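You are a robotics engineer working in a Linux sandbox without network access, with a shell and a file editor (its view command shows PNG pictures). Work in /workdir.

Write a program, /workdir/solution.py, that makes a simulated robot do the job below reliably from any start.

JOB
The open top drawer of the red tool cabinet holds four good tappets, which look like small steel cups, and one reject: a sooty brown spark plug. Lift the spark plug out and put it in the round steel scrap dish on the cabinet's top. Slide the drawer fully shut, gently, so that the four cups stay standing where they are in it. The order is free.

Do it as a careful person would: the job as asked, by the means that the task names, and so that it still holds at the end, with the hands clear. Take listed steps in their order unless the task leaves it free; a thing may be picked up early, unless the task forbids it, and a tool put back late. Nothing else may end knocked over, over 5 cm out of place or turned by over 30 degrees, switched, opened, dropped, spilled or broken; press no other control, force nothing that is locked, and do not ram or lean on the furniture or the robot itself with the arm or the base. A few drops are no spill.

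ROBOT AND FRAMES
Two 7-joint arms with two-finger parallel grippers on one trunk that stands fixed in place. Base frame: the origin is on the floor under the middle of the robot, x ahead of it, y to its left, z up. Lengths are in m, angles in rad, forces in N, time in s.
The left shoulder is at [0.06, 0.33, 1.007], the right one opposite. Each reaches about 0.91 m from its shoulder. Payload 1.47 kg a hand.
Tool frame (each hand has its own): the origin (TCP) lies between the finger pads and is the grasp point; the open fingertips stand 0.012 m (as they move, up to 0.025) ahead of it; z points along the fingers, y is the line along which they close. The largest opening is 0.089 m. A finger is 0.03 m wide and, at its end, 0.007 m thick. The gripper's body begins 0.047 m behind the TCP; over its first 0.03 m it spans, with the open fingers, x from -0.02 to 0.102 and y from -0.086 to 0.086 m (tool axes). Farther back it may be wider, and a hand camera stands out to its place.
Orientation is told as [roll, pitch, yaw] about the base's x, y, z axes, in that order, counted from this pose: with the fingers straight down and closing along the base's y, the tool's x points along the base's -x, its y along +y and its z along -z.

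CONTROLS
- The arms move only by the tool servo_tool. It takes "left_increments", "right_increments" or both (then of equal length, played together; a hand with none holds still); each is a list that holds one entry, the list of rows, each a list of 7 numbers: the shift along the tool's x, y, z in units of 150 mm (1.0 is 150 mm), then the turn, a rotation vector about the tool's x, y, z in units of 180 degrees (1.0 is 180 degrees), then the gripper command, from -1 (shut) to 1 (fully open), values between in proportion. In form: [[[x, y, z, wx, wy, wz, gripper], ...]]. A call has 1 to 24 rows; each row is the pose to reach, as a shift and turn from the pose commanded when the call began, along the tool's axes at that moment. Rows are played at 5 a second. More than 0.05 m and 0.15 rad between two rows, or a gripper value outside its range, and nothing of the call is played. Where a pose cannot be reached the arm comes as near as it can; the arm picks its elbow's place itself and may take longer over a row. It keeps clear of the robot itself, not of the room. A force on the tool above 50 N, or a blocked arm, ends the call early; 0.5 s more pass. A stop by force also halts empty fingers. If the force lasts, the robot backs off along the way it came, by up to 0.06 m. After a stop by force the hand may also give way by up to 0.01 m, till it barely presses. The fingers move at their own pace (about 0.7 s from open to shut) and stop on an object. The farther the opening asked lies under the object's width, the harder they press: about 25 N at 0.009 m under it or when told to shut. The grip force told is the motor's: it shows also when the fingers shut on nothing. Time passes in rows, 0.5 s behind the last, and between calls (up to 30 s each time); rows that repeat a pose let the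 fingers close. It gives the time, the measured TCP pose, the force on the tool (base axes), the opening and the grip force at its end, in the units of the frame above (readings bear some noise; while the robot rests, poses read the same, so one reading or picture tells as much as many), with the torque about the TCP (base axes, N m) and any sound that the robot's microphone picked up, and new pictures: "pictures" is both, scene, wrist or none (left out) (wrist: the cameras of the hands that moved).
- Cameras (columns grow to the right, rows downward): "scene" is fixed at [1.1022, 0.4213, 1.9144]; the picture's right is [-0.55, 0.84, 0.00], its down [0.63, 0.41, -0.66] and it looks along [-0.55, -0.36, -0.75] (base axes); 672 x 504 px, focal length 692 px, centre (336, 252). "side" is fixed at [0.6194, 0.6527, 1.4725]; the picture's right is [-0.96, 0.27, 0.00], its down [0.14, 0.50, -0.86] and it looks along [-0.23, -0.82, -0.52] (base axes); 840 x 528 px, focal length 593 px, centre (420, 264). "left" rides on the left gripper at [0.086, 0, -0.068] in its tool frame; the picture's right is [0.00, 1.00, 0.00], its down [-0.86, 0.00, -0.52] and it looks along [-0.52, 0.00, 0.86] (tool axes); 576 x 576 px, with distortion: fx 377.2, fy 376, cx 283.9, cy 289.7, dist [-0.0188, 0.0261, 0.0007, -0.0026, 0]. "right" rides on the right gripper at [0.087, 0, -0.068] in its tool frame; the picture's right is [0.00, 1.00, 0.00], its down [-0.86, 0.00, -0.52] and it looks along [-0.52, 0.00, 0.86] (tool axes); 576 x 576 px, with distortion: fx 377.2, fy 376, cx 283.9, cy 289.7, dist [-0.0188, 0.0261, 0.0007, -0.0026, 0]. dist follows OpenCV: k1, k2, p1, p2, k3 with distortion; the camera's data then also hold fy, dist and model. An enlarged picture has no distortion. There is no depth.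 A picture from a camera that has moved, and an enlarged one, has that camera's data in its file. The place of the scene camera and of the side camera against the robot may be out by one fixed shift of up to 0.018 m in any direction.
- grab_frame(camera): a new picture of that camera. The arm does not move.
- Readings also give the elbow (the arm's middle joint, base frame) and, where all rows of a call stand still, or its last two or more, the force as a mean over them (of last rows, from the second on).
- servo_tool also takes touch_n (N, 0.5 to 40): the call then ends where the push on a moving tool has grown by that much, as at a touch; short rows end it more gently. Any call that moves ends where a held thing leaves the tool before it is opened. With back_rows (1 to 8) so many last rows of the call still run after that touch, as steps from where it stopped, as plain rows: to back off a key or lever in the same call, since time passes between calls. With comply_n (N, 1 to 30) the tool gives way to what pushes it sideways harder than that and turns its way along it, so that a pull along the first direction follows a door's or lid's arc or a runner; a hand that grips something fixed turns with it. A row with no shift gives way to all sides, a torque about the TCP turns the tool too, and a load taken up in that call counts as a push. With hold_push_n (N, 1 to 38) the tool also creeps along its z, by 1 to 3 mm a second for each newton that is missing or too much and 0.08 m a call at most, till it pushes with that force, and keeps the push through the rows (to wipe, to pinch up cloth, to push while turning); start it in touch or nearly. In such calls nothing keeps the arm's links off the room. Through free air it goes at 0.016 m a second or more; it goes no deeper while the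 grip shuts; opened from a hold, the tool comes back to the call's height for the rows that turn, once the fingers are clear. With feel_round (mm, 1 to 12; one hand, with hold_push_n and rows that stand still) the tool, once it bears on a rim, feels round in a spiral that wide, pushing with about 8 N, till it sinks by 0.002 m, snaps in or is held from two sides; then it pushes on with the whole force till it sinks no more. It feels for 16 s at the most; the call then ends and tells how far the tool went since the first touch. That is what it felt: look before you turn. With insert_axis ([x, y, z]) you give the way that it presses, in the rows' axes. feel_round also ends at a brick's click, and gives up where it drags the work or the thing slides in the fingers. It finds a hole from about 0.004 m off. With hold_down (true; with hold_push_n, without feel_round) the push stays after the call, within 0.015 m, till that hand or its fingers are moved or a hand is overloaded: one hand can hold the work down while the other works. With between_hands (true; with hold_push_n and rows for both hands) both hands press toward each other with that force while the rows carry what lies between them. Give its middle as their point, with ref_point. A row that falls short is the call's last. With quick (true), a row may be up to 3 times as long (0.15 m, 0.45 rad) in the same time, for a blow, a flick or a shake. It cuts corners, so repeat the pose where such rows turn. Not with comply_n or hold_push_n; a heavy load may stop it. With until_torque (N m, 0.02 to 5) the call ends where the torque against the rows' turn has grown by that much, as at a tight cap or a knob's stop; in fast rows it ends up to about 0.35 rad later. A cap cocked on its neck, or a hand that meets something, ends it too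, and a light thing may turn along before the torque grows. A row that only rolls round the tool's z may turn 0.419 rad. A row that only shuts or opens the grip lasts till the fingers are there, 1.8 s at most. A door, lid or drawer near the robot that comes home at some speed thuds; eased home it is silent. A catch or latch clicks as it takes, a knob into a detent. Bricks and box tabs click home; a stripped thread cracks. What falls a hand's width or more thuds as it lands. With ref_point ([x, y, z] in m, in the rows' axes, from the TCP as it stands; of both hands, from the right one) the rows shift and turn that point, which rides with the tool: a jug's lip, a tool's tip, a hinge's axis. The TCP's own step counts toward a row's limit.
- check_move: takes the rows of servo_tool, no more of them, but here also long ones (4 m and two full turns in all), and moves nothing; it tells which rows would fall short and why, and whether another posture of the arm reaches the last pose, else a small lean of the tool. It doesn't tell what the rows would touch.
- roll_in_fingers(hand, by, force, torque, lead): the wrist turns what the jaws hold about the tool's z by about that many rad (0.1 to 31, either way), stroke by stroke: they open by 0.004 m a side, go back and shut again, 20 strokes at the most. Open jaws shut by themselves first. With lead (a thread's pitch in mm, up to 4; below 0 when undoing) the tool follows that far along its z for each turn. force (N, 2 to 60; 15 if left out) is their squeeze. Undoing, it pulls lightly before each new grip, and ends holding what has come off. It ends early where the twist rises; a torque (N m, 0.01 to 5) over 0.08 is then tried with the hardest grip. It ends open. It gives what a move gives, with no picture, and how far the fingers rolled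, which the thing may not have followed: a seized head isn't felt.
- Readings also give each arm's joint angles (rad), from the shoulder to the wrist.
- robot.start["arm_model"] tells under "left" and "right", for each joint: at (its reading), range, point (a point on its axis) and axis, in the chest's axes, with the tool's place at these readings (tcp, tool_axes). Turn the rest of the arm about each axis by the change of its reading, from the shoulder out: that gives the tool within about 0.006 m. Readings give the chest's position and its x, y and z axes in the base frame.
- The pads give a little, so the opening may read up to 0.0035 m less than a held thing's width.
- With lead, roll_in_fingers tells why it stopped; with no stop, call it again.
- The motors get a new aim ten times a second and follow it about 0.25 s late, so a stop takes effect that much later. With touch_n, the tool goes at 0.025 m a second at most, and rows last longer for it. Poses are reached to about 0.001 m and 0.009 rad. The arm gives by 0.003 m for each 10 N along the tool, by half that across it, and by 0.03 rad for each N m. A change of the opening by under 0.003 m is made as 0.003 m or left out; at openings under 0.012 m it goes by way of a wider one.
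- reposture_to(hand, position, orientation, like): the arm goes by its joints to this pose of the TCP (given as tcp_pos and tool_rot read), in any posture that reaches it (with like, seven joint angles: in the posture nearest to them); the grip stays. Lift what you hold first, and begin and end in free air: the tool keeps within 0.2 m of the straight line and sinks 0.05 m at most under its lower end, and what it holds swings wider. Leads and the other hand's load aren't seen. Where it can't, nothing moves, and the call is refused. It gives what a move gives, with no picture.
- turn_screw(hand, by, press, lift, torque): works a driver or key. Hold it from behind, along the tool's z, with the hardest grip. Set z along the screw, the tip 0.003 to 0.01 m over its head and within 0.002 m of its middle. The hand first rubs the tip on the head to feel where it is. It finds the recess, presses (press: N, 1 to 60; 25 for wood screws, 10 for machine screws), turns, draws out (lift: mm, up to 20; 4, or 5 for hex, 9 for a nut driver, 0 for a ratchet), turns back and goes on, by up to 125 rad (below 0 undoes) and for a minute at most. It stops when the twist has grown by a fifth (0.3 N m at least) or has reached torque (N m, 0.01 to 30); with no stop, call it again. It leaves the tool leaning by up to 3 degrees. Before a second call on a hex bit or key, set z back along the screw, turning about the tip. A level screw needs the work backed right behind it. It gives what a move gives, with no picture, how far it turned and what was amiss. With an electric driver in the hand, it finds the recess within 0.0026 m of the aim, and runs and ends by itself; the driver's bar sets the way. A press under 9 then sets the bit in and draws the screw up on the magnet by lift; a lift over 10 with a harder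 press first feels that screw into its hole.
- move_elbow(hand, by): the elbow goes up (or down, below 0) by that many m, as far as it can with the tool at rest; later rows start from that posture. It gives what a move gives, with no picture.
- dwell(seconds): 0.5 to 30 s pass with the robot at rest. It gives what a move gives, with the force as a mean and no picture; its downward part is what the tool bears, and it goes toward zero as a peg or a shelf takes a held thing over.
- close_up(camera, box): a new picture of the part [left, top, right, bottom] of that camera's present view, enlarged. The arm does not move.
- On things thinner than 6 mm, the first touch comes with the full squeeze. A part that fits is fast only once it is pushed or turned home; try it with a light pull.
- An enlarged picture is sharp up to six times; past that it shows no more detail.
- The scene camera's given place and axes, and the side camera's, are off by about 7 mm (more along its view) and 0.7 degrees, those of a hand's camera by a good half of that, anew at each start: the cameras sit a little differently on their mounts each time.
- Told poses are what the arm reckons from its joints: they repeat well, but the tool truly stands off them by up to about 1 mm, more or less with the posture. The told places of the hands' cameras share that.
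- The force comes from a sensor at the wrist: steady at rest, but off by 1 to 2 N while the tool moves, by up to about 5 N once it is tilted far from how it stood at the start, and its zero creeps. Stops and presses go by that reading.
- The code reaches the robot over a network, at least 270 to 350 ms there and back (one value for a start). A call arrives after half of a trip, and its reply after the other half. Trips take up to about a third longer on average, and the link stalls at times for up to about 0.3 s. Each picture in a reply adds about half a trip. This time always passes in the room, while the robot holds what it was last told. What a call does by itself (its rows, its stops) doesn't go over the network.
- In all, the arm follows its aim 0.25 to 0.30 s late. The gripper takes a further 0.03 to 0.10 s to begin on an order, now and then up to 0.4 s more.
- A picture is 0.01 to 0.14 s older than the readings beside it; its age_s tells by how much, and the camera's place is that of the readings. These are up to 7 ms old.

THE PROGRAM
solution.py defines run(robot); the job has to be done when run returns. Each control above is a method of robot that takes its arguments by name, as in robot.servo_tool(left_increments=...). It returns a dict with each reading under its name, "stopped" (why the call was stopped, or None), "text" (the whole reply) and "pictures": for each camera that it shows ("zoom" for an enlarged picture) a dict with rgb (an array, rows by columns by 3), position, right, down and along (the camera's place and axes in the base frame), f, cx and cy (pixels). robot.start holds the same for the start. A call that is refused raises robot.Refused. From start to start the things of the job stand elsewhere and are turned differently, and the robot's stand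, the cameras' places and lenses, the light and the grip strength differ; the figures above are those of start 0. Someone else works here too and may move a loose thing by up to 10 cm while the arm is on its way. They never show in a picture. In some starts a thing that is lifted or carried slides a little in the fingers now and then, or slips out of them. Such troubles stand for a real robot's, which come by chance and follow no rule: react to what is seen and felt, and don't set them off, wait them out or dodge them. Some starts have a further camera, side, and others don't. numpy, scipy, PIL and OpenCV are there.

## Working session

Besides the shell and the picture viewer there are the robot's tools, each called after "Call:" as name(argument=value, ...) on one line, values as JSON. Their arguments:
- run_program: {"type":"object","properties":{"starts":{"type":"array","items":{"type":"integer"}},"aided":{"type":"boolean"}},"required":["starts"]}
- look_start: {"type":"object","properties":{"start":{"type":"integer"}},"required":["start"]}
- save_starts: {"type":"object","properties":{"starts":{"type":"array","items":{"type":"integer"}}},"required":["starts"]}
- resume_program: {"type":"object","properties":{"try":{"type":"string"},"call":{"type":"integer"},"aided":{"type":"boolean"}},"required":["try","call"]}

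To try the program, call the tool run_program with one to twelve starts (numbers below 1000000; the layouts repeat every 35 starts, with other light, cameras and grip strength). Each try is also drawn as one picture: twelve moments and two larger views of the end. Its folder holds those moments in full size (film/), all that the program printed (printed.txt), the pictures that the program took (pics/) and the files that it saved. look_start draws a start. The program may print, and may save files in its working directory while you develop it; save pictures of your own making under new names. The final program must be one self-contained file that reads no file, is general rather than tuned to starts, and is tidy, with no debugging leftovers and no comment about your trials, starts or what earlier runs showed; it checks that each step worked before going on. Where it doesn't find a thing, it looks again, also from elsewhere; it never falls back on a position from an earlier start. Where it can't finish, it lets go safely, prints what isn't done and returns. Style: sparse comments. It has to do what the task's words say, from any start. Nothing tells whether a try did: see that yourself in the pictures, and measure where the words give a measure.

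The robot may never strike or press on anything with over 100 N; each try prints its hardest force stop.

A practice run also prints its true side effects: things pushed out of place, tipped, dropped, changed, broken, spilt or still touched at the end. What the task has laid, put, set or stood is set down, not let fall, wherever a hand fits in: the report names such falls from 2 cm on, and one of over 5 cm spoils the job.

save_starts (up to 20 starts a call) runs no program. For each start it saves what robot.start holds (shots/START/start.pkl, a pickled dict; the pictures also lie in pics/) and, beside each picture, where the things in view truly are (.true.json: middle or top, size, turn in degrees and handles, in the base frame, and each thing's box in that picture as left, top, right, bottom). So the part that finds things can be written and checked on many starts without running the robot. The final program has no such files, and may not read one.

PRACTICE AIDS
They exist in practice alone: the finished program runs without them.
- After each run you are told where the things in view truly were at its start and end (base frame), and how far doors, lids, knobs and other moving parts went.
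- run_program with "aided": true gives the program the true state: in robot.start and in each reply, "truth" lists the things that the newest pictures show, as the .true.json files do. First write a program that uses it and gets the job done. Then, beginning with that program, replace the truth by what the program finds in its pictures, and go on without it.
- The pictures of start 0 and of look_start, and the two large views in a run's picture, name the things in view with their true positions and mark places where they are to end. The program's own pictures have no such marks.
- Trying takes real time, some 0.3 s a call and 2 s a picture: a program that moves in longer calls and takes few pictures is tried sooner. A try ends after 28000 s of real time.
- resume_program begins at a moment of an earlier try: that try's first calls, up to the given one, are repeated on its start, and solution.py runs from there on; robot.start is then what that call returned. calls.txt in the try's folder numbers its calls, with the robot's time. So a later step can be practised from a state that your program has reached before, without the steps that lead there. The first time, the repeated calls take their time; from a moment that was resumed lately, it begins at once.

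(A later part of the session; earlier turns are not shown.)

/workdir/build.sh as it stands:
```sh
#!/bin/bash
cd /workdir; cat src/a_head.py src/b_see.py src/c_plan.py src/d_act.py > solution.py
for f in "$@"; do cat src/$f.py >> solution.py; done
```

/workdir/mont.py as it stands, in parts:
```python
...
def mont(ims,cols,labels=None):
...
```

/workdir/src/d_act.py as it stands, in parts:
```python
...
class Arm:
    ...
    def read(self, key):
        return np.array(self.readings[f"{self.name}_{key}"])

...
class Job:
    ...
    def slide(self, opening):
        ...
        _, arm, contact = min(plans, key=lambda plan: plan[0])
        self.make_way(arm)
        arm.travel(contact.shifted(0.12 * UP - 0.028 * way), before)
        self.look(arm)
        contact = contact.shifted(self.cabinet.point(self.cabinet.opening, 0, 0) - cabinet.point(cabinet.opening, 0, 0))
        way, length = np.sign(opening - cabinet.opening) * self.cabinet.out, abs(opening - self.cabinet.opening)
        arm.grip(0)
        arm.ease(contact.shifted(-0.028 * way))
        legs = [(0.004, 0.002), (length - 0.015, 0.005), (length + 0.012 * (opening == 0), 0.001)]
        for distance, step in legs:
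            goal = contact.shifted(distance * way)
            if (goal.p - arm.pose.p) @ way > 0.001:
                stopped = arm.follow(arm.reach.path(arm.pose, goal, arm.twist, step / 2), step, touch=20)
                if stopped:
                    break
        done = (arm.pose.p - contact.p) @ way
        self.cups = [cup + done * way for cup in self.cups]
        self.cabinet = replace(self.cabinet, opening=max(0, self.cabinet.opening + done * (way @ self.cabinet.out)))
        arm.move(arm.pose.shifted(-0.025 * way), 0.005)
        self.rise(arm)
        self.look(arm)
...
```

Call:
run_program(starts=[0], aided=true)

```text
start 0: the program ran to its end; ended at 141 s after 78 calls; force stops 0; side effects: none; picture: runs/006_start0/film.png
truly, at the start (base frame, m): sooty spark plug middle [0.587, 0.05, 0.848], turned -135.0 degrees; steel parts dish middle [0.675, -0.107, 0.981], turned -152.0 degrees; top tool cabinet drawer middle [0.633, 0.145, 0.863], slid to 0.22 (shut 0.0, open 0.375)
truly, at the end (base frame, m): sooty spark plug middle [0.67, -0.115, 0.984], turned -178.0 degrees; steel parts dish middle [0.675, -0.107, 0.981], turned -152.0 degrees; top tool cabinet drawer middle [0.789, -0.011, 0.863], slid to -0.0 (shut 0.0, open 0.375)
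truly, parts that move: top tool cabinet drawer slides from 0 (shut) to 375 (open) mm: 220 at the start, 0 to 220 on the way, -0 at the end; second tool cabinet drawer slides from 0 (shut) to 375 (open) mm: 0 at the start, 0 to 0 on the way, 0 at the end
 0.0015]]
   frame scene t None
   frame side t None
  dish True [ 0.6731 -0.1065  1.002 ] ERR [-0.0019  0.0005]
  plug dish [ 0.6693 -0.1153  0.9865] hd 106.0 sc 0.51 ERR [-0.0007 -0.0003  0.0025] true yaw -178.0
> slide
   servo r n7 t70.9 p[0.6689, -0.0983, 1.2372] F[-0.4, 0.8, -0.3] w0.0888 g0 q7 -1.57  
   servo r n18 t75.8 p[0.3468, -0.4681, 1.2375] F[0.4, 0.2, 0.1] w0.0888 g0 q7 -1.40  
   servo l n21 t81.3 p[0.4204, 0.3682, 1.2371] F[-0.4, 0.0, 0.3] w0.0888 g0 q7 0.25  
   servo l n20 t86.7 p[0.4779, 0.2856, 1.2376] F[-0.3, 0.2, 0.7] w0.0888 g0 q7 2.42  
   servo l n7 t89.4 p[0.4782, 0.2867, 1.0559] F[-0.2, 0.1, 0.6] w0.0888 g0 q7 2.35  
   frame left t None
  cab 0.7005 0.0713 2.3566 open 0.2258 cups [[0.104, -0.164], [0.132, -0.152], [0.104, -0.085], [0.132, -0.077], [0.104, -0.004], [0.132, -0.003], [0.131, 0.183], [0.105, 0.197]] ERR u -0.0070 v 0.0037 yaw 0.0004 open 0.0058 mount [[-0.0043, 0.0033, 0.007], [-0.001, 0.0007, 0.0015]]
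   servo l n4 t92.5 p[0.4782, 0.2869, 1.0554] F[-0.2, -0.1, 0.4] w0.0000 g20 q7 2.35  
   servo l n10 t98.5 p[0.4819, 0.2883, 0.9361] F[0.2, -0.1, 0.3] w0.0000 g20 q7 2.30  
   servo l n17 t103.2 p[0.5043, 0.2661, 0.9357] F[-3.2, 2.0, 1.5] w0.0000 g20 q7 2.36  
   servo l n21 t108.8 p[0.5789, 0.1921, 0.9356] F[-3.1, 2.6, 1.1] w0.0000 g19 q7 2.55  
   servo l n21 t114.2 p[0.6514, 0.1177, 0.9358] F[0.1, -0.1, 0.1] w0.0000 g20 q7 2.73  ['heard: click']
   servo l n14 t118.3 p[0.6577, 0.1125, 0.9365] F[-13.7, 8.6, 4.3] w0.0000 g19 q7 2.73  
   servo l n13 t120.4 p[0.6577, 0.1124, 0.9366] F[-4.1, 2.5, 2.1] w0.0000 g20 q7 2.74 stopped in row 3 (left hand): the force on the tool changed by as much as was asked; the commanded pose now lies on the row's line, as far along as the tool got 
   servo l n9 t123.5 p[0.6409, 0.1297, 0.9359] F[0.4, -0.2, 0.2] w0.0000 g20 q7 2.71  
   servo l n11 t129.8 p[0.6404, 0.1299, 1.0619] F[-0.2, 0.0, -0.2] w0.0000 g20 q7 2.72  
   servo l n4 t132.4 p[0.6404, 0.1299, 1.0619] F[-0.4, 0.0, -0.1] w0.0888 g0 q7 2.72  
   frame left t None
  cab 0.6971 0.0747 2.3593 open 0.0005 cups [[-0.121, -0.164], [-0.093, -0.152], [-0.121, -0.085], [-0.093, -0.077], [-0.121, -0.004], [-0.093, -0.003], [-0.093, 0.183], [-0.119, 0.197]] ERR u -0.0022 v 0.0044 yaw 0.0031 open 0.0005 mount [[-0.0043, 0.0033, 0.007], [-0.001, 0.0007, 0.0015]]
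   servo l n7 t135.8 p[0.6397, 0.1304, 1.2371] F[0.7, 0.0, -0.3] w0.0888 g0 q7 2.73  
   servo l n16 t140.5 p[0.3487, 0.4695, 1.2383] F[-0.1, -0.3, 0.2] w0.0888 g0 q7 2.66
```

```bash
cd /workdir && cat runs/006_start0/printed.txt | cut -c1-330 | head -70; ls runs/006_start0 runs/006_start0/pics
```

```text
  dish True [ 0.6659 -0.1088  1.002 ] ERR [-0.0091 -0.0018]
  cab 0.6941 0.0742 2.3527 open 0.2189 cups [[0.102, -0.071], [0.103, 0.005], [0.101, 0.201], [0.098, -0.172]] ERR u -0.0003 v 0.0062 yaw -0.0035 open -0.0011 mount [[-0.004, 0.0033, 0.007], [-0.0013, 0.002, 0.002]]
> search_plug
   frame left t None
  cab 0.6975 0.0708 2.3511 open 0.2228 cups [[0.103, -0.172], [0.103, -0.091], [0.103, -0.01], [0.102, 0.191]] ERR u -0.0052 v 0.0061 yaw -0.0051 open 0.0028 mount [[-0.004, 0.0033, 0.007], [-0.0013, 0.002, 0.002]]
   frame right t None
  cab 0.6911 0.0761 2.3631 open 0.2175 cups [[0.098, -0.073], [0.099, 0.003], [0.1, 0.199], [0.093, -0.174]] ERR u 0.0031 v 0.0069 yaw 0.0069 open -0.0025 mount [[-0.004, 0.0033, 0.007], [-0.0013, 0.002, 0.002]]
   frame scene t None
   frame side t None
  dish True [ 0.6663 -0.1086  1.002 ] ERR [-0.0087 -0.0016]
  plug drawer [0.5914 0.049  0.8475] hd 133.9 sc 0.76 ERR [ 0.0044 -0.001  -0.0005] true yaw -135.0
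> pick
  grasp ('right', np.float64(0.95), np.float64(0.044), array([-0.   ,  0.   ,  0.016]), 'tilt', np.float64(4.0))
   servo l n10 t8.7 p[0.3475, 0.4698, 1.2419] F[-0.3, -0.2, -0.1] w0.0888 g0 q7 -2.21  
   servo l n1 t10.4 p[0.3487, 0.4683, 1.2373] F[-0.2, 0.1, 0.2] w0.0888 g0 q7 -2.21  
   servo r n11 t14.0 p[0.5817, 0.0577, 1.2813] F[-0.7, 1.3, 0.3] w0.0888 g0 q7 -1.66  
   servo r n8 t16.8 p[0.583, 0.0594, 1.0623] F[-0.2, 0.3, -0.5] w0.0888 g0 q7 -1.67  
   frame right t None
  cab 0.6926 0.0747 2.3681 open 0.2175 cups [[0.099, -0.085], [0.1, -0.006], [0.102, 0.194], [0.094, -0.174]] ERR u 0.0011 v 0.0069 yaw 0.0119 open -0.0025 mount [[-0.004, 0.0033, 0.007], [-0.0013, 0.0019, 0.002]]
  plug drawer [0.584  0.0479 0.8475] hd 135.7 sc 0.87 ERR [-0.003  -0.0021 -0.0005] true yaw -135.0
  grasp ('right', np.float64(0.25), np.float64(0.044), array([0.    , 0.    , 0.0149]), 'tilt', np.float64(0.0))
   servo r n4 t20.2 p[0.5831, 0.0591, 1.0621] F[0.0, -0.1, -0.2] w0.0436 g0 q7 -1.67  
   servo r n1 t21.7 p[0.5754, 0.0573, 1.0617] F[0.1, 0.1, -0.5] w0.0436 g0 q7 -1.71  
   servo r n14 t29.6 p[0.5753, 0.0555, 0.8973] F[0.3, -0.3, -0.2] w0.0436 g0 q7 -1.71  
   frame right t None
  cab 0.6926 0.0747 2.3681 open 0.2175 cups [[0.099, 0.192], [0.099, -0.085], [0.1, -0.006], [0.094, -0.174]] ERR u 0.0011 v 0.0069 yaw 0.0119 open -0.0025 mount [[-0.004, 0.0033, 0.007], [-0.0013, 0.0019, 0.002]]
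  plug drawer [0.5875 0.0473 0.8475] hd 135.7 sc 0.74 ERR [ 0.0005 -0.0027 -0.0005] true yaw -135.0
   servo r n1 t31.9 p[0.5793, 0.0558, 0.8977] F[0.1, 0.6, 0.1] w0.0436 g0 q7 -1.72  
   servo r n8 t34.8 p[0.5793, 0.0556, 0.8623] F[-0.1, 0.1, -0.1] w0.0436 g0 q7 -1.71  
   servo r n4 t36.9 p[0.5793, 0.0557, 0.8628] F[0.2, 0.1, -0.2] w0.0240 g25 q7 -1.71  
> deliver right
   servo r n15 t45.4 p[0.5791, 0.0551, 1.0402] F[0.0, -0.1, -0.6] w0.0240 g25 q7 -1.71  
   servo r n9 t48.6 p[0.659, -0.0985, 1.0421] F[0.2, 0.2, -0.7] w0.0240 g24 q7 -1.83  
   frame right t None
  cab 0.6944 0.0757 2.3688 open 0.2175 cups [[0.1, 0.194], [0.1, -0.083], [0.101, -0.004], [0.094, -0.172]] ERR u 0.0005 v 0.0049 yaw 0.0126 open -0.0025 mount [[-0.004, 0.0033, 0.007], [-0.0013, 0.0019, 0.002]]
  dish True [ 0.6734 -0.1092  1.002 ] ERR [-0.0016 -0.0022]
   servo r n3 t51.5 p[0.6684, -0.0985, 1.0417] F[0.2, 0.2, -1.0] w0.0240 g25 q7 -1.57  
   servo r n1 t53.0 p[0.6685, -0.0984, 1.0402] F[0.1, 0.2, -0.7] w0.0240 g25 q7 -1.57  
   frame right t None
  cab 0.6946 0.0758 2.3686 open 0.2175 cups [[0.1, 0.194], [0.1, -0.083], [0.101, -0.004], [0.094, -0.172]] ERR u 0.0005 v 0.0047 yaw 0.0124 open -0.0025 mount [[-0.004, 0.0033, 0.007], [-0.0013, 0.0019, 0.002]]
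  dish True [ 0.6735 -0.109   1.002 ] ERR [-0.0015 -0.002 ]
> let_go right
   servo r n11 t57.1 p[0.668, -0.0981, 1.0091] F[-0.3, 0.0, -0.6] w0.0240 g25 q7 -1.57  
   servo r n4 t59.0 p[0.6681, -0.0982, 1.0092] F[0.0, -0.1, -0.4] w0.0356 g0 q7 -1.58  
   servo r n5 t62.4 p[0.668, -0.0979, 1.0613] F[-0.1, 0.0, -0.3] w0.0356 g0 q7 -1.58  
   servo r n4 t64.5 p[0.668, -0.0978, 1.0615] F[-0.2, 0.3, -0.2] w0.0888 g0 q7 -1.58  
> search_plug
   frame left t None
  cab 0.6946 0.0758 2.3686 open 0.2175 cups [[0.1, 0.194], [0.1, -0.083], [0.101, -0.004], [0.094, -0.172]] ERR u 0.0005 v 0.0047 yaw 0.0124 open -0.0025 mount [[-0.0043, 0.0033, 0.007], [-0.0013, 0.0019, 0.002]]
   frame right t None
  cab 0.6931 0.0785 2.3743 open 0.2175 cups [[0.098, 0.194], [0.096, -0.083], [0.098, -0.004], [0.09, -0.172]] ERR u 0.0034 v 0.0038 yaw 0.0181 open -0.0025 mount [[-0.0043, 0.0033, 0.007], [-0.001, 0.0007, 0.0015]]
   frame scene t None
   frame side t None
  dish True [ 0.6731 -0.1065  1.002 ] ERR [-0.0019  0.0005]
  plug dish [ 0.6693 -0.1153  0.9865] hd 106.0 sc 0.51 ERR [-0.0007 -0.0003  0.0025] true yaw -178.0
> slide
   servo r n7 t70.9 p[0.6689, -0.0983, 1.2372] F[-0.4, 0.8, -0.3] w0.0888 g0 q7 -1.57  
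   servo r n18 t75.8 p[0.3468, -0.4681, 1.2375] F[0.4, 0.2, 0.1] w0.0888 g0 q7 -1.40  
   servo l n21 t81.3 p[0.4204, 0.3682, 1.2371] F[-0.4, 0.0, 0.3] w0.0888 g0 q7 0.25  
   servo l n20 t86.7 p[0.4779, 0.2856, 1.2376] F[-0.3, 0.2, 0.7] w0.0888 g0 q7 2.42  
   servo l n7 t89.4 p[0.4782, 0.2867, 1.0559] F[-0.2, 0.1, 0.6] w0.0888 g0 q7 2.35  
   frame left t None
  cab 0.7005 0.0713 2.3566 open 0.2258 cups [[0.104, -0.164], [0.132, -0.152], [0.104, -0.085], [0.132, -0.077], [0.104, -0.004], [0.132, -0.003], [0.131, 0.183], [0.105, 0.197]] ERR u -0.0070 v 0.0037 yaw 0.0004 open 0.0058 mount [[-0.0043, 0.0033, 0.007], [-0.001, 0.0007, 0.0015]]
   servo l n4 t92.5 p[0.4782, 0.2869, 1.0554] F[-0.2, -0.1, 0.4] w0.0000 g20 q7 2.35  
   servo l n10 t98.5 p[0.4819, 0.2883, 0.9361] F[0.2, -0.1, 0.3] w0.0000 g20 q7 2.30  
   servo l n17 t103.2 p[0.5043, 0.2661, 0.9357] F[-3.2, 2.0, 1.5] w0.0000 g20 q7 2.36  
   servo l n21 t108.8 p[0.5789, 0.1921, 0.9356] F[-3.1, 2.6, 1.1] w0.0000 g19 q7 2.55  
   servo l n21 t114.2 p[0.6514, 0.1177, 0.9358] F[0.1, -0.1, 0.1] w0.0000 g20 q7 2.73  ['heard: click']
   servo l n14 t118.3 p[0.6577, 0.1125, 0.9365] F[-13.7, 8.6, 4.3] w0.0000 g19 q7 2.73  
   servo l n13 t120.4 p[0.6577, 0.1124, 0.9366] F[-4.1, 2.5, 2.1] w0.0000 g20 q7 2.74 stopped in row 3 (left hand): the force on the tool changed by as much as was asked; the commanded pose now lies on the row's line, as far along as the tool got 
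runs/006_start0:
calls.txt
film
film.png
pics
printed.txt
solution.py

runs/006_start0/pics:
000_left.json
000_left.png
000_right.json
000_right.png
000_scene.json
000_scene.png
000_side.json
000_side.png
001_left.json
001_left.png
002_right.json
002_right.png
003_scene.json
003_scene.png
004_side.json
004_side.png
015_right.json
015_right.png
023_right.json
023_right.png
035_right.json
035_right.png
041_right.json
041_right.png
050_left.json
050_left.png
051_right.json
051_right.png
052_scene.json
052_scene.png
053_side.json
053_side.png
067_left.json
067_left.png
092_left.json
092_left.png
```

View /workdir/runs/006_start0/film.png

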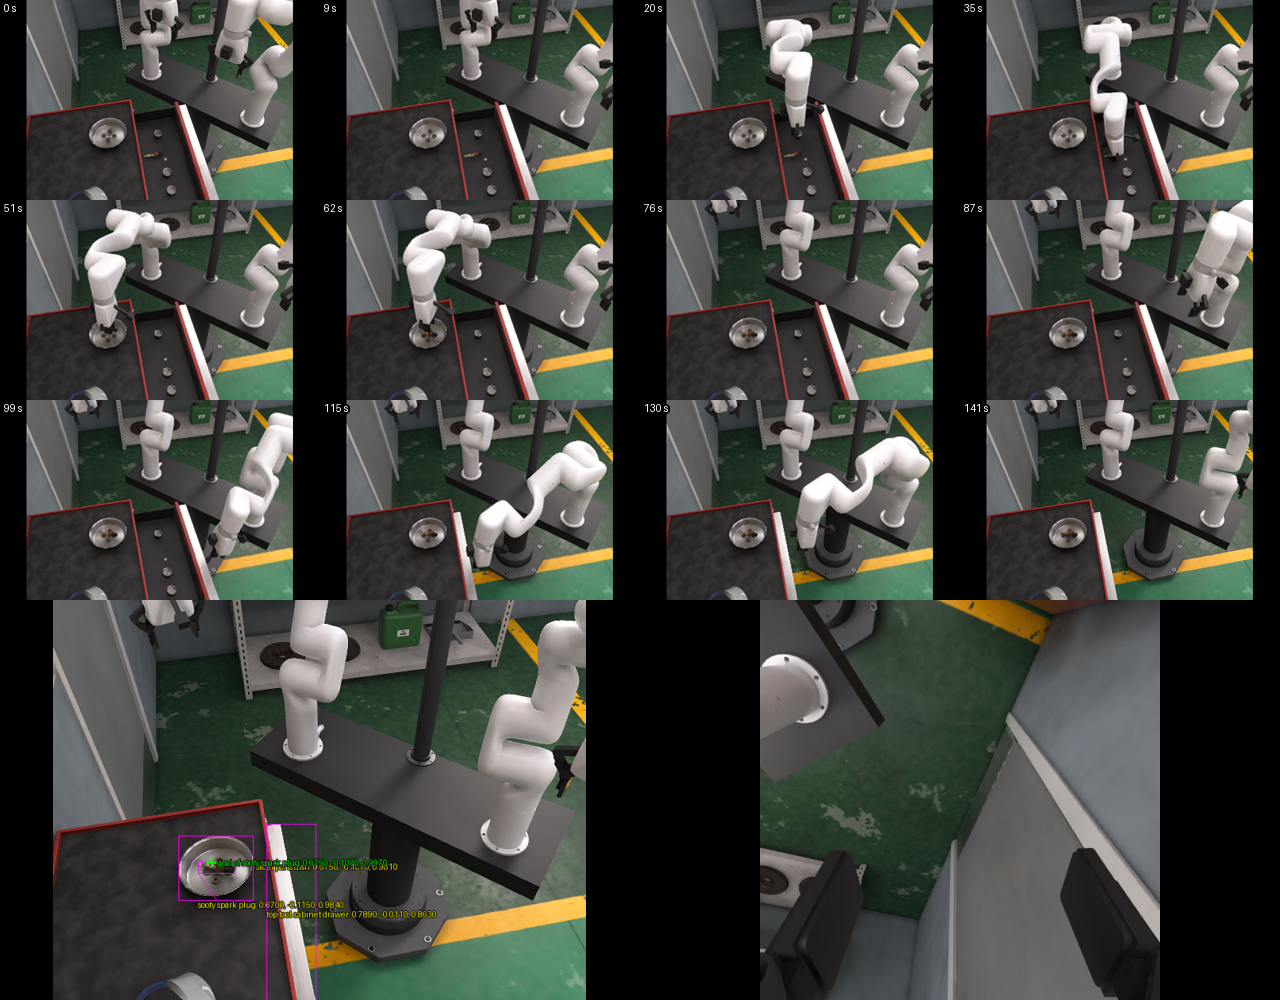

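```bash
cd /workdir && cat mont.py; python - <<'E'
import cv2
from mont import mont
d='runs/006_start0/pics/'
n=['015_right','023_right','041_right','051_right','067_left','092_left']
cv2.imwrite('my/m6.png',mont([cv2.imread(d+k+'.png') for k in n],3,n))
E
cat runs/006_start0/calls.txt | cut -c1-150 | sed -n '1,12p;70,100p'
```

```text
import cv2,numpy as np,sys
def mont(ims,cols,labels=None):
    h=max(i.shape[0] for i in ims); w=max(i.shape[1] for i in ims)
    rows=(len(ims)+cols-1)//cols
    M=np.zeros((rows*h,cols*w,3),np.uint8)
    for k,i in enumerate(ims):
        i=i.copy()
        if labels: cv2.putText(i,str(labels[k]),(4,18),0,0.6,(0,255,255),2)
        M[k//cols*h:k//cols*h+i.shape[0],k%cols*w:k%cols*w+i.shape[1]]=i
    return M
if __name__=='__main__':
    for cam in ['scene','left','right']:
        for b in range(3):
            ids=list(range(b*12,min(35,b*12+12)))
            ims=[cv2.resize(cv2.imread(f'shots/{i}/pics/000_{cam}.png'),None,fx=.72,fy=.72,interpolation=cv2.INTER_AREA) for i in ids]
            cv2.imwrite(f'my/m_{cam}{b}.png',mont(ims,4,ids))
1 1.6 s grab_frame
2 2.3 s grab_frame
3 3.0 s grab_frame
4 3.6 s grab_frame
5 5.8 s check_move
6 8.7 s servo_tool
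7 9.2 s check_move
8 10.4 s servo_tool
9 10.8 s check_move
10 14.0 s servo_tool
11 14.3 s check_move
12 16.8 s servo_tool
70 123.5 s servo_tool
71 123.9 s check_move
72 129.8 s servo_tool
73 132.4 s servo_tool
74 132.8 s grab_frame
75 133.4 s check_move
76 135.8 s servo_tool
77 136.2 s check_move
78 140.5 s servo_tool
```

View /workdir/my/m6.png

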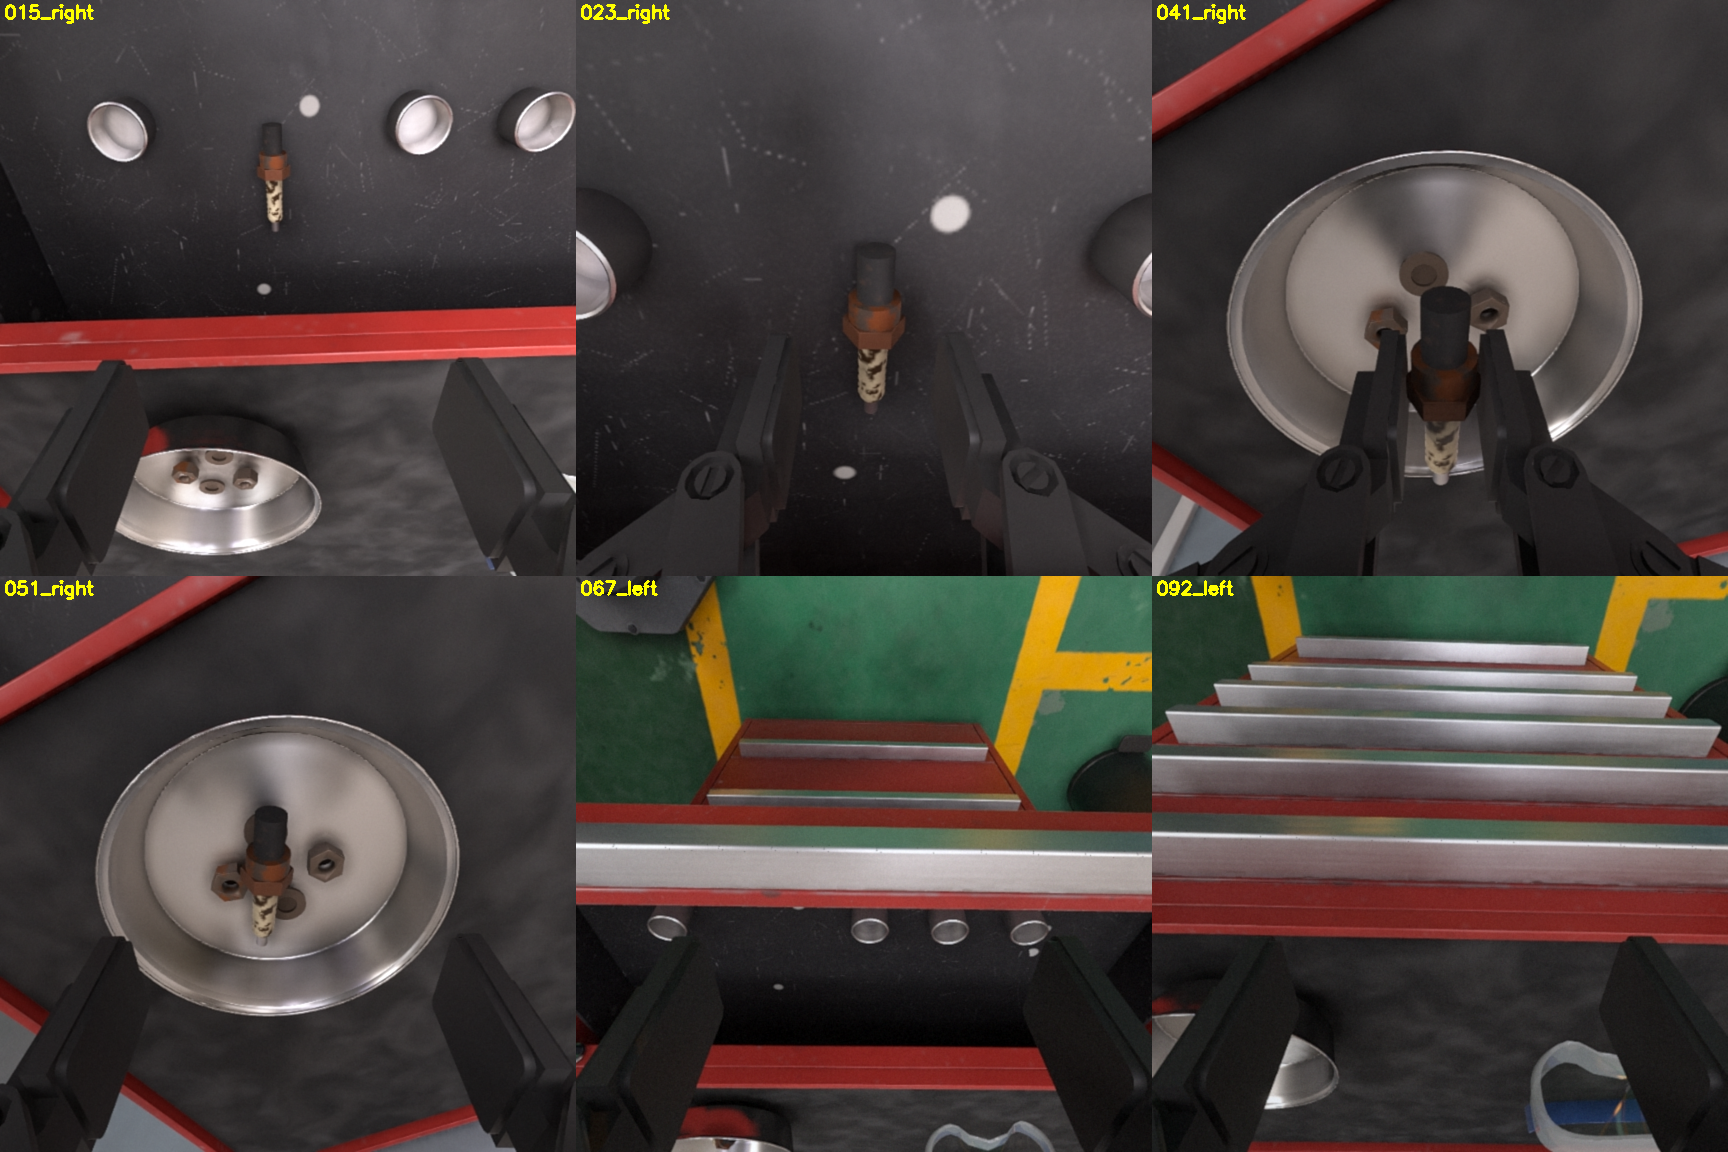

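```bash
cd /workdir && python - <<'E'
s=open('src/d_act.py').read()
s=s.replace("""        legs = [(0.004, 0.002), (length - 0.015, 0.005), (length + 0.012 * (opening == 0), 0.001)]
        for distance, step in legs:""","""        legs = [(0.006, 0.002, 20), (length - 0.03, 0.005, 20), (length + 0.012 * (opening == 0), 0.002, 12)]
        for distance, step, touch in legs:""").replace("step / 2), step, touch=20)","step / 4), step, touch)")
open('src/d_act.py','w').write(s)
E
./build.sh dbg
```

```text
(no output)
```

Call:
run_program(starts=[1,2,6,8,9,12,23,32,34,21,10,3], aided=true)

```text
start 1: the program ran to its end; ended at 134 s after 71 calls; force stops 0; side effects: none; picture: runs/007_start1/film.png
truly, at the start (base frame, m): sooty spark plug middle [0.551, 0.085, 0.848], turned -135.0 degrees; steel parts dish middle [0.708, -0.228, 0.981], turned 72.0 degrees; top tool cabinet drawer middle [0.598, 0.18, 0.863], slid to 0.22 (shut 0.0, open 0.375); rusty washer middle [0.687, -0.222, 0.975], turned 112.0 degrees; bucket tappet middle [0.452, 0.043, 0.85], turned -135.0 degrees; rusty nut middle [0.702, -0.25, 0.978], turned 152.0 degrees; rusty nut middle [0.715, -0.207, 0.978], turned 72.0 degrees
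truly, at the end (base frame, m): sooty spark plug middle [0.704, -0.226, 0.987], turned -109.0 degrees; steel parts dish middle [0.708, -0.228, 0.981], turned 72.0 degrees; top tool cabinet drawer middle [0.753, 0.025, 0.863], slid to -0.0 (shut 0.0, open 0.375)
truly, parts that move: top tool cabinet drawer slides from 0 (shut) to 375 (open) mm: 220 at the start, -0 to 220 on the way, -0 at the end; second tool cabinet drawer slides from 0 (shut) to 375 (open) mm: 0 at the start, 0 to 0 on the way, 0 at the end
[[0.105, -0.0], [0.105, 0.198], [0.106, -0.081], [0.106, -0.162]] ERR u -0.0061 v 0.0013 yaw -0.0008 open 0.0031 mount [[0.0033, 0.0023, -0.0035], [0.0007, -0.0014, -0.0055]]
   frame scene t None
   frame side t None
  dish True [ 0.708  -0.2278  1.002 ] ERR [0.     0.0002]
  plug dish [ 0.7034 -0.2268  0.9865] hd 102.0 sc 0.56 ERR [-0.0006 -0.0008 -0.0005] true yaw -109.0
> slide
   servo r n7 t68.4 p[0.7065, -0.2148, 1.2376] F[-0.4, -0.3, 0.2] w0.0888 g0 q7 -1.67  
   servo r n16 t72.9 p[0.3473, -0.4682, 1.2366] F[-0.1, -0.3, 0.3] w0.0888 g0 q7 -1.35  
   servo l n22 t78.6 p[0.4012, 0.3948, 1.2372] F[0.2, -0.1, -0.2] w0.0888 g0 q7 -0.01  
   servo l n21 t84.0 p[0.4518, 0.3239, 1.2373] F[0.0, -0.1, 0.0] w0.0888 g0 q7 2.26  
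   servo l n7 t86.7 p[0.4507, 0.3255, 1.0557] F[0.0, -0.3, 0.1] w0.0888 g0 q7 2.19  
   frame left t None
  cab 0.6623 0.1139 2.3512 open 0.2211 cups [[0.103, -0.162], [0.1, -0.08], [0.129, -0.074], [0.1, 0.0], [0.128, 0.186], [0.102, 0.2]] ERR u -0.0000 v 0.0013 yaw -0.0050 open 0.0011 mount [[0.0033, 0.0023, -0.0035], [0.0007, -0.0014, -0.0055]]
   servo l n4 t89.7 p[0.4506, 0.3257, 1.0558] F[0.0, -0.2, 0.0] w0.0000 g22 q7 2.19  
   servo l n11 t95.8 p[0.4501, 0.3286, 0.9351] F[0.1, 0.1, 0.0] w0.0000 g23 q7 2.12  
   servo l n17 t100.5 p[0.472, 0.3058, 0.9364] F[-3.1, 2.4, 1.4] w0.0000 g22 q7 2.20  
   servo l n19 t105.6 p[0.5389, 0.2399, 0.9361] F[-1.8, 3.6, -0.5] w0.0000 g22 q7 2.40  
   servo l n19 t110.6 p[0.6034, 0.1718, 0.9359] F[-1.0, 3.1, 0.3] w0.0000 g22 q7 2.63  
   servo l n21 t115.5 p[0.6239, 0.1506, 0.9366] F[-0.5, 0.3, 0.1] w0.0000 g22 q7 2.68 stopped in row 18 (left hand): the force on the tool changed by as much as was asked; the commanded pose now lies on the row's line, as far along as the tool got ['heard: click']
   servo l n6 t118.0 p[0.6064, 0.1678, 0.9369] F[-0.1, -0.2, -0.2] w0.0000 g23 q7 2.63  
   servo l n11 t124.2 p[0.6067, 0.1677, 1.0619] F[0.1, -0.1, -0.4] w0.0000 g23 q7 2.63  
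   servo l n4 t126.5 p[0.606, 0.1671, 1.0618] F[0.0, -0.1, -0.3] w0.0888 g0 q7 2.63  
   frame left t None
  cab 0.6628 0.1133 2.3548 open 0.0021 cups [[-0.118, -0.162], [-0.121, -0.08], [-0.092, -0.074], [-0.121, 0.0], [-0.092, 0.186], [-0.118, 0.2]] ERR u -0.0002 v 0.0013 yaw -0.0014 open 0.0021 mount [[0.0033, 0.0023, -0.0035], [0.0007, -0.0014, -0.0055]]
   servo l n7 t129.8 p[0.6057, 0.1672, 1.2368] F[-0.1, 0.1, -0.5] w0.0888 g0 q7 2.69  
   servo l n15 t134.1 p[0.3468, 0.4681, 1.2367] F[0.2, -0.4, 0.0] w0.0888 g0 q7 2.59

start 2: the program ran to its end; ended at 137 s after 70 calls; force stops 0; side effects: none; picture: runs/007_start2/film.png
truly, at the start (base frame, m): sooty spark plug middle [0.45, -0.379, 0.848], turned -180.0 degrees; steel parts dish middle [0.324, -0.716, 0.981], turned 62.0 degrees; top tool cabinet drawer middle [0.55, -0.346, 0.863], slid to 0.22 (shut 0.0, open 0.375); rusty nut middle [0.334, -0.697, 0.978], turned 62.0 degrees; rusty washer middle [0.304, -0.706, 0.975], turned 102.0 degrees; rusty washer middle [0.344, -0.724, 0.975], turned -178.0 degrees; rusty nut middle [0.315, -0.736, 0.978], turned 142.0 degrees; bucket tappet middle [0.35, -0.339, 0.85], turned 180.0 degrees
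truly, at the end (base frame, m): sooty spark plug middle [0.326, -0.717, 0.986], turned 114.0 degrees; steel parts dish middle [0.324, -0.716, 0.981], turned 62.0 degrees; top tool cabinet drawer middle [0.55, -0.566, 0.863], slid to -0.0 (shut 0.0, open 0.375); rusty nut middle [0.334, -0.693, 0.978], turned 62.0 degrees; rusty washer middle [0.304, -0.706, 0.975], turned 102.0 degrees; rusty washer middle [0.344, -0.724, 0.975], turned -178.0 degrees; rusty nut middle [0.315, -0.737, 0.978], turned 143.0 degrees; bucket tappet middle [0.35, -0.56, 0.85], turned 180.0 degrees; bucket tappet middle [0.55, -0.56, 0.85], turned 180.0 degrees
truly, parts that move: top tool cabinet drawer slides from 0 (shut) to 375 (open) mm: 220 at the start, -0 to 220 on the way, -0 at the end; third tool cabinet drawer slides from 0 (shut) to 375 (open) mm: 0 at the start, 0 to 0 on the way, 0 at the end; fourth tool cabinet drawer slides from 0 (shut) to 375 (open) mm: 0 at the start, 0 to 0 on the way, 0 at the end; second tool cabinet drawer slides from 0 (shut) to 375 (open) mm: 0 at the start, 0 to 0 on the way, 0 at the end
07, 0.001, -0.0025], [-0.0003, -0.0057, 0.0055]]
   frame right t None
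  cab 0.5460 -0.4433 1.5740 open 0.2196 cups [[0.105, -0.083], [0.105, -0.003], [0.104, 0.197], [0.108, -0.164]] ERR u -0.0053 v 0.0040 yaw 0.0032 open -0.0004 mount [[0.0007, 0.001, -0.0025], [0.0, -0.006, 0.0055]]
   frame scene t None
   frame side t None
  dish True [ 0.3239 -0.716   1.002 ] ERR [-0.0001 -0.    ]
  plug dish [ 0.3239 -0.7179  0.9865] hd 24.2 sc 0.48 ERR [-0.0021 -0.0009  0.0005] true yaw 114.0
> slide
   servo r n22 t83.8 p[0.5453, -0.1428, 1.0597] F[-0.4, -0.2, 0.1] w0.0888 g0 q7 -0.98  
   servo r n1 t85.0 p[0.5457, -0.1422, 1.0629] F[-0.2, -0.1, 0.1] w0.0888 g0 q7 -0.98  
   servo r n1 t86.5 p[0.5445, -0.1423, 1.0562] F[-0.2, 0.0, 0.1] w0.0888 g0 q7 -0.97  
   frame right t None
  cab 0.5460 -0.4381 1.5753 open 0.2201 cups [[0.1, -0.164], [0.1, -0.084], [0.1, -0.005], [0.125, 0.181], [0.1, 0.195]] ERR u -0.0000 v 0.0040 yaw 0.0045 open 0.0001 mount [[0.0007, 0.001, -0.0025], [0.0, -0.006, 0.0055]]
   servo r n4 t89.6 p[0.5447, -0.1427, 1.056] F[-0.2, -0.1, 0.3] w0.0000 g21 q7 -0.97  
   servo r n11 t96.0 p[0.5446, -0.1368, 0.9355] F[-0.3, 0.0, 0.1] w0.0000 g21 q7 -0.87  
   servo r n17 t100.7 p[0.5451, -0.1684, 0.936] F[0.9, 3.7, -1.0] w0.0000 g22 q7 -0.96  
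   servo r n1 t102.0 p[0.545, -0.1709, 0.9357] F[0.5, 3.0, -0.7] w0.0000 g22 q7 -0.96  
   servo r n19 t107.3 p[0.545, -0.2652, 0.9359] F[0.3, 3.7, -0.5] w0.0000 g22 q7 -1.19  
   servo r n18 t112.4 p[0.5449, -0.355, 0.9361] F[-1.1, 3.6, 0.4] w0.0000 g22 q7 -1.40  
   servo r n21 t117.8 p[0.5459, -0.385, 0.9365] F[-0.5, 0.9, 0.0] w0.0000 g22 q7 -1.46 stopped in row 21 (right hand): the force on the tool changed by as much as was asked; the commanded pose now lies on the row's line, as far along as the tool got ['heard: click']
   servo r n9 t121.1 p[0.5454, -0.3608, 0.9361] F[-0.3, 0.1, 0.5] w0.0000 g22 q7 -1.40  
   servo r n11 t127.5 p[0.5452, -0.3598, 1.062] F[-0.3, 0.0, 0.3] w0.0000 g22 q7 -1.50  
   servo r n4 t129.8 p[0.5452, -0.3599, 1.0619] F[-0.2, 0.2, 0.3] w0.0888 g0 q7 -1.50  
   frame right t None
  cab 0.5460 -0.4388 1.5766 open 0.0011 cups [[-0.12, -0.164], [-0.12, -0.084], [-0.12, -0.005], [-0.094, 0.181], [-0.119, 0.195]] ERR u -0.0008 v 0.0040 yaw 0.0058 open 0.0011 mount [[0.0007, 0.001, -0.0025], [0.0, -0.006, 0.0055]]
   servo r n7 t133.3 p[0.5453, -0.3594, 1.237] F[-0.1, 0.0, 0.2] w0.0888 g0 q7 -1.50  
   servo r n9 t136.8 p[0.3479, -0.4697, 1.2375] F[0.0, 0.0, 0.3] w0.0888 g0 q7 -1.62

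start 6: the program ran to its end; ended at 112 s after 66 calls; force stops 0; side effects: none; picture: runs/007_start6/film.png
truly, at the start (base frame, m): sooty spark plug middle [0.38, 0.5, 0.848], turned -90.0 degrees; steel parts dish middle [0.545, 0.406, 0.981], turned -51.0 degrees; top tool cabinet drawer middle [0.346, 0.6, 0.863], slid to 0.22 (shut 0.0, open 0.375); rusty washer middle [0.529, 0.391, 0.975], turned 69.0 degrees; rusty nut middle [0.53, 0.422, 0.978], turned 29.0 degrees; rusty nut middle [0.559, 0.389, 0.978], turned -51.0 degrees; rusty washer middle [0.562, 0.42, 0.975], turned -11.0 degrees; bucket tappet middle [0.339, 0.4, 0.85], turned -90.0 degrees
truly, at the end (base frame, m): sooty spark plug middle [0.544, 0.401, 0.986], turned 61.0 degrees; steel parts dish middle [0.545, 0.406, 0.981], turned -51.0 degrees; top tool cabinet drawer middle [0.566, 0.6, 0.863], slid to -0.0 (shut 0.0, open 0.375); rusty nut middle [0.531, 0.425, 0.978], turned 31.0 degrees; rusty washer middle [0.529, 0.391, 0.975], turned 69.0 degrees; rusty washer middle [0.562, 0.42, 0.975], turned -11.0 degrees; rusty nut middle [0.559, 0.389, 0.978], turned -51.0 degrees; bucket tappet middle [0.56, 0.4, 0.85], turned -90.0 degrees
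truly, parts that move: top tool cabinet drawer slides from 0 (shut) to 375 (open) mm: 220 at the start, -0 to 220 on the way, -0 at the end; second tool cabinet drawer slides from 0 (shut) to 375 (open) mm: 0 at the start, 0 to 0 on the way, 0 at the end; third tool cabinet drawer slides from 0 (shut) to 375 (open) mm: 0 at the start, 0 to 0 on the way, 0 at the end; fourth tool cabinet drawer slides from 0 (shut) to 375 (open) mm: 0 at the start, 0 to 0 on the way, 0 at the end
 cab 0.4387 0.5977 3.1452 open 0.2222 cups [[0.101, -0.001], [0.102, -0.084], [0.101, 0.196]] ERR u -0.0007 v 0.0023 yaw 0.0036 open 0.0022 mount [[-0.0007, 0.0017, 0.003], [0.0003, 0.0007, -0.0025]]
   frame right t None
  cab 0.4387 0.5977 3.1452 open 0.2222 cups [[0.101, -0.001], [0.102, -0.084], [0.101, 0.196]] ERR u -0.0007 v 0.0023 yaw 0.0036 open 0.0022 mount [[-0.0007, 0.0017, 0.003], [0.0006, 0.0003, -0.003]]
   frame scene t None
   frame side t None
  dish True [0.5454 0.4071 1.002 ] ERR [0.0004 0.0011]
  plug dish [0.5461 0.4003 0.9865] hd 166.7 sc 0.64 ERR [ 0.0021 -0.0007  0.0005] true yaw 61.0
> slide
   servo l n16 t65.1 p[0.1343, 0.5948, 1.063] F[-0.3, 0.0, 0.4] w0.0888 g0 q7 1.86  
   servo l n1 t66.1 p[0.1358, 0.596, 1.0618] F[-0.5, -0.2, 0.1] w0.0888 g0 q7 1.85  
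   servo l n1 t67.5 p[0.1344, 0.5968, 1.0562] F[-0.4, -0.1, 0.2] w0.0888 g0 q7 1.84  
   frame left t None
  cab 0.4399 0.5977 3.1443 open 0.2214 cups [[0.105, -0.166], [0.101, -0.085], [0.101, -0.004], [0.103, 0.196]] ERR u -0.0018 v 0.0023 yaw 0.0027 open 0.0014 mount [[-0.0007, 0.0017, 0.003], [0.0006, 0.0003, -0.003]]
   servo l n4 t70.3 p[0.1344, 0.5966, 1.056] F[-0.3, 0.0, 0.2] w0.0000 g22 q7 1.84  
   servo l n11 t76.3 p[0.1371, 0.5968, 0.9355] F[-0.4, -0.1, 0.2] w0.0000 g21 q7 1.80  
   servo l n17 t81.0 p[0.1704, 0.5967, 0.9359] F[-2.4, -0.8, 0.4] w0.0000 g21 q7 1.87  
   servo l n19 t85.9 p[0.2655, 0.5974, 0.9358] F[-4.5, -0.4, 0.1] w0.0000 g22 q7 2.03  
   servo l n19 t90.9 p[0.3561, 0.5973, 0.9356] F[-4.5, -0.4, -0.2] w0.0000 g20 q7 2.23  
   servo l n22 t95.8 p[0.3849, 0.5976, 0.9366] F[-1.6, 0.1, -0.2] w0.0000 g22 q7 2.28 stopped in row 18 (left hand): the force on the tool changed by as much as was asked; the commanded pose now lies on the row's line, as far along as the tool got ['heard: click']
   servo l n7 t98.4 p[0.3608, 0.5974, 0.936] F[-0.3, 0.0, -0.2] w0.0000 g22 q7 2.23  
   servo l n11 t104.6 p[0.3599, 0.5981, 1.0621] F[-0.8, -0.4, -0.6] w0.0000 g22 q7 2.28  
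   servo l n4 t106.8 p[0.3601, 0.5977, 1.0623] F[-0.4, -0.1, -0.2] w0.0888 g0 q7 2.28  
   frame left t None
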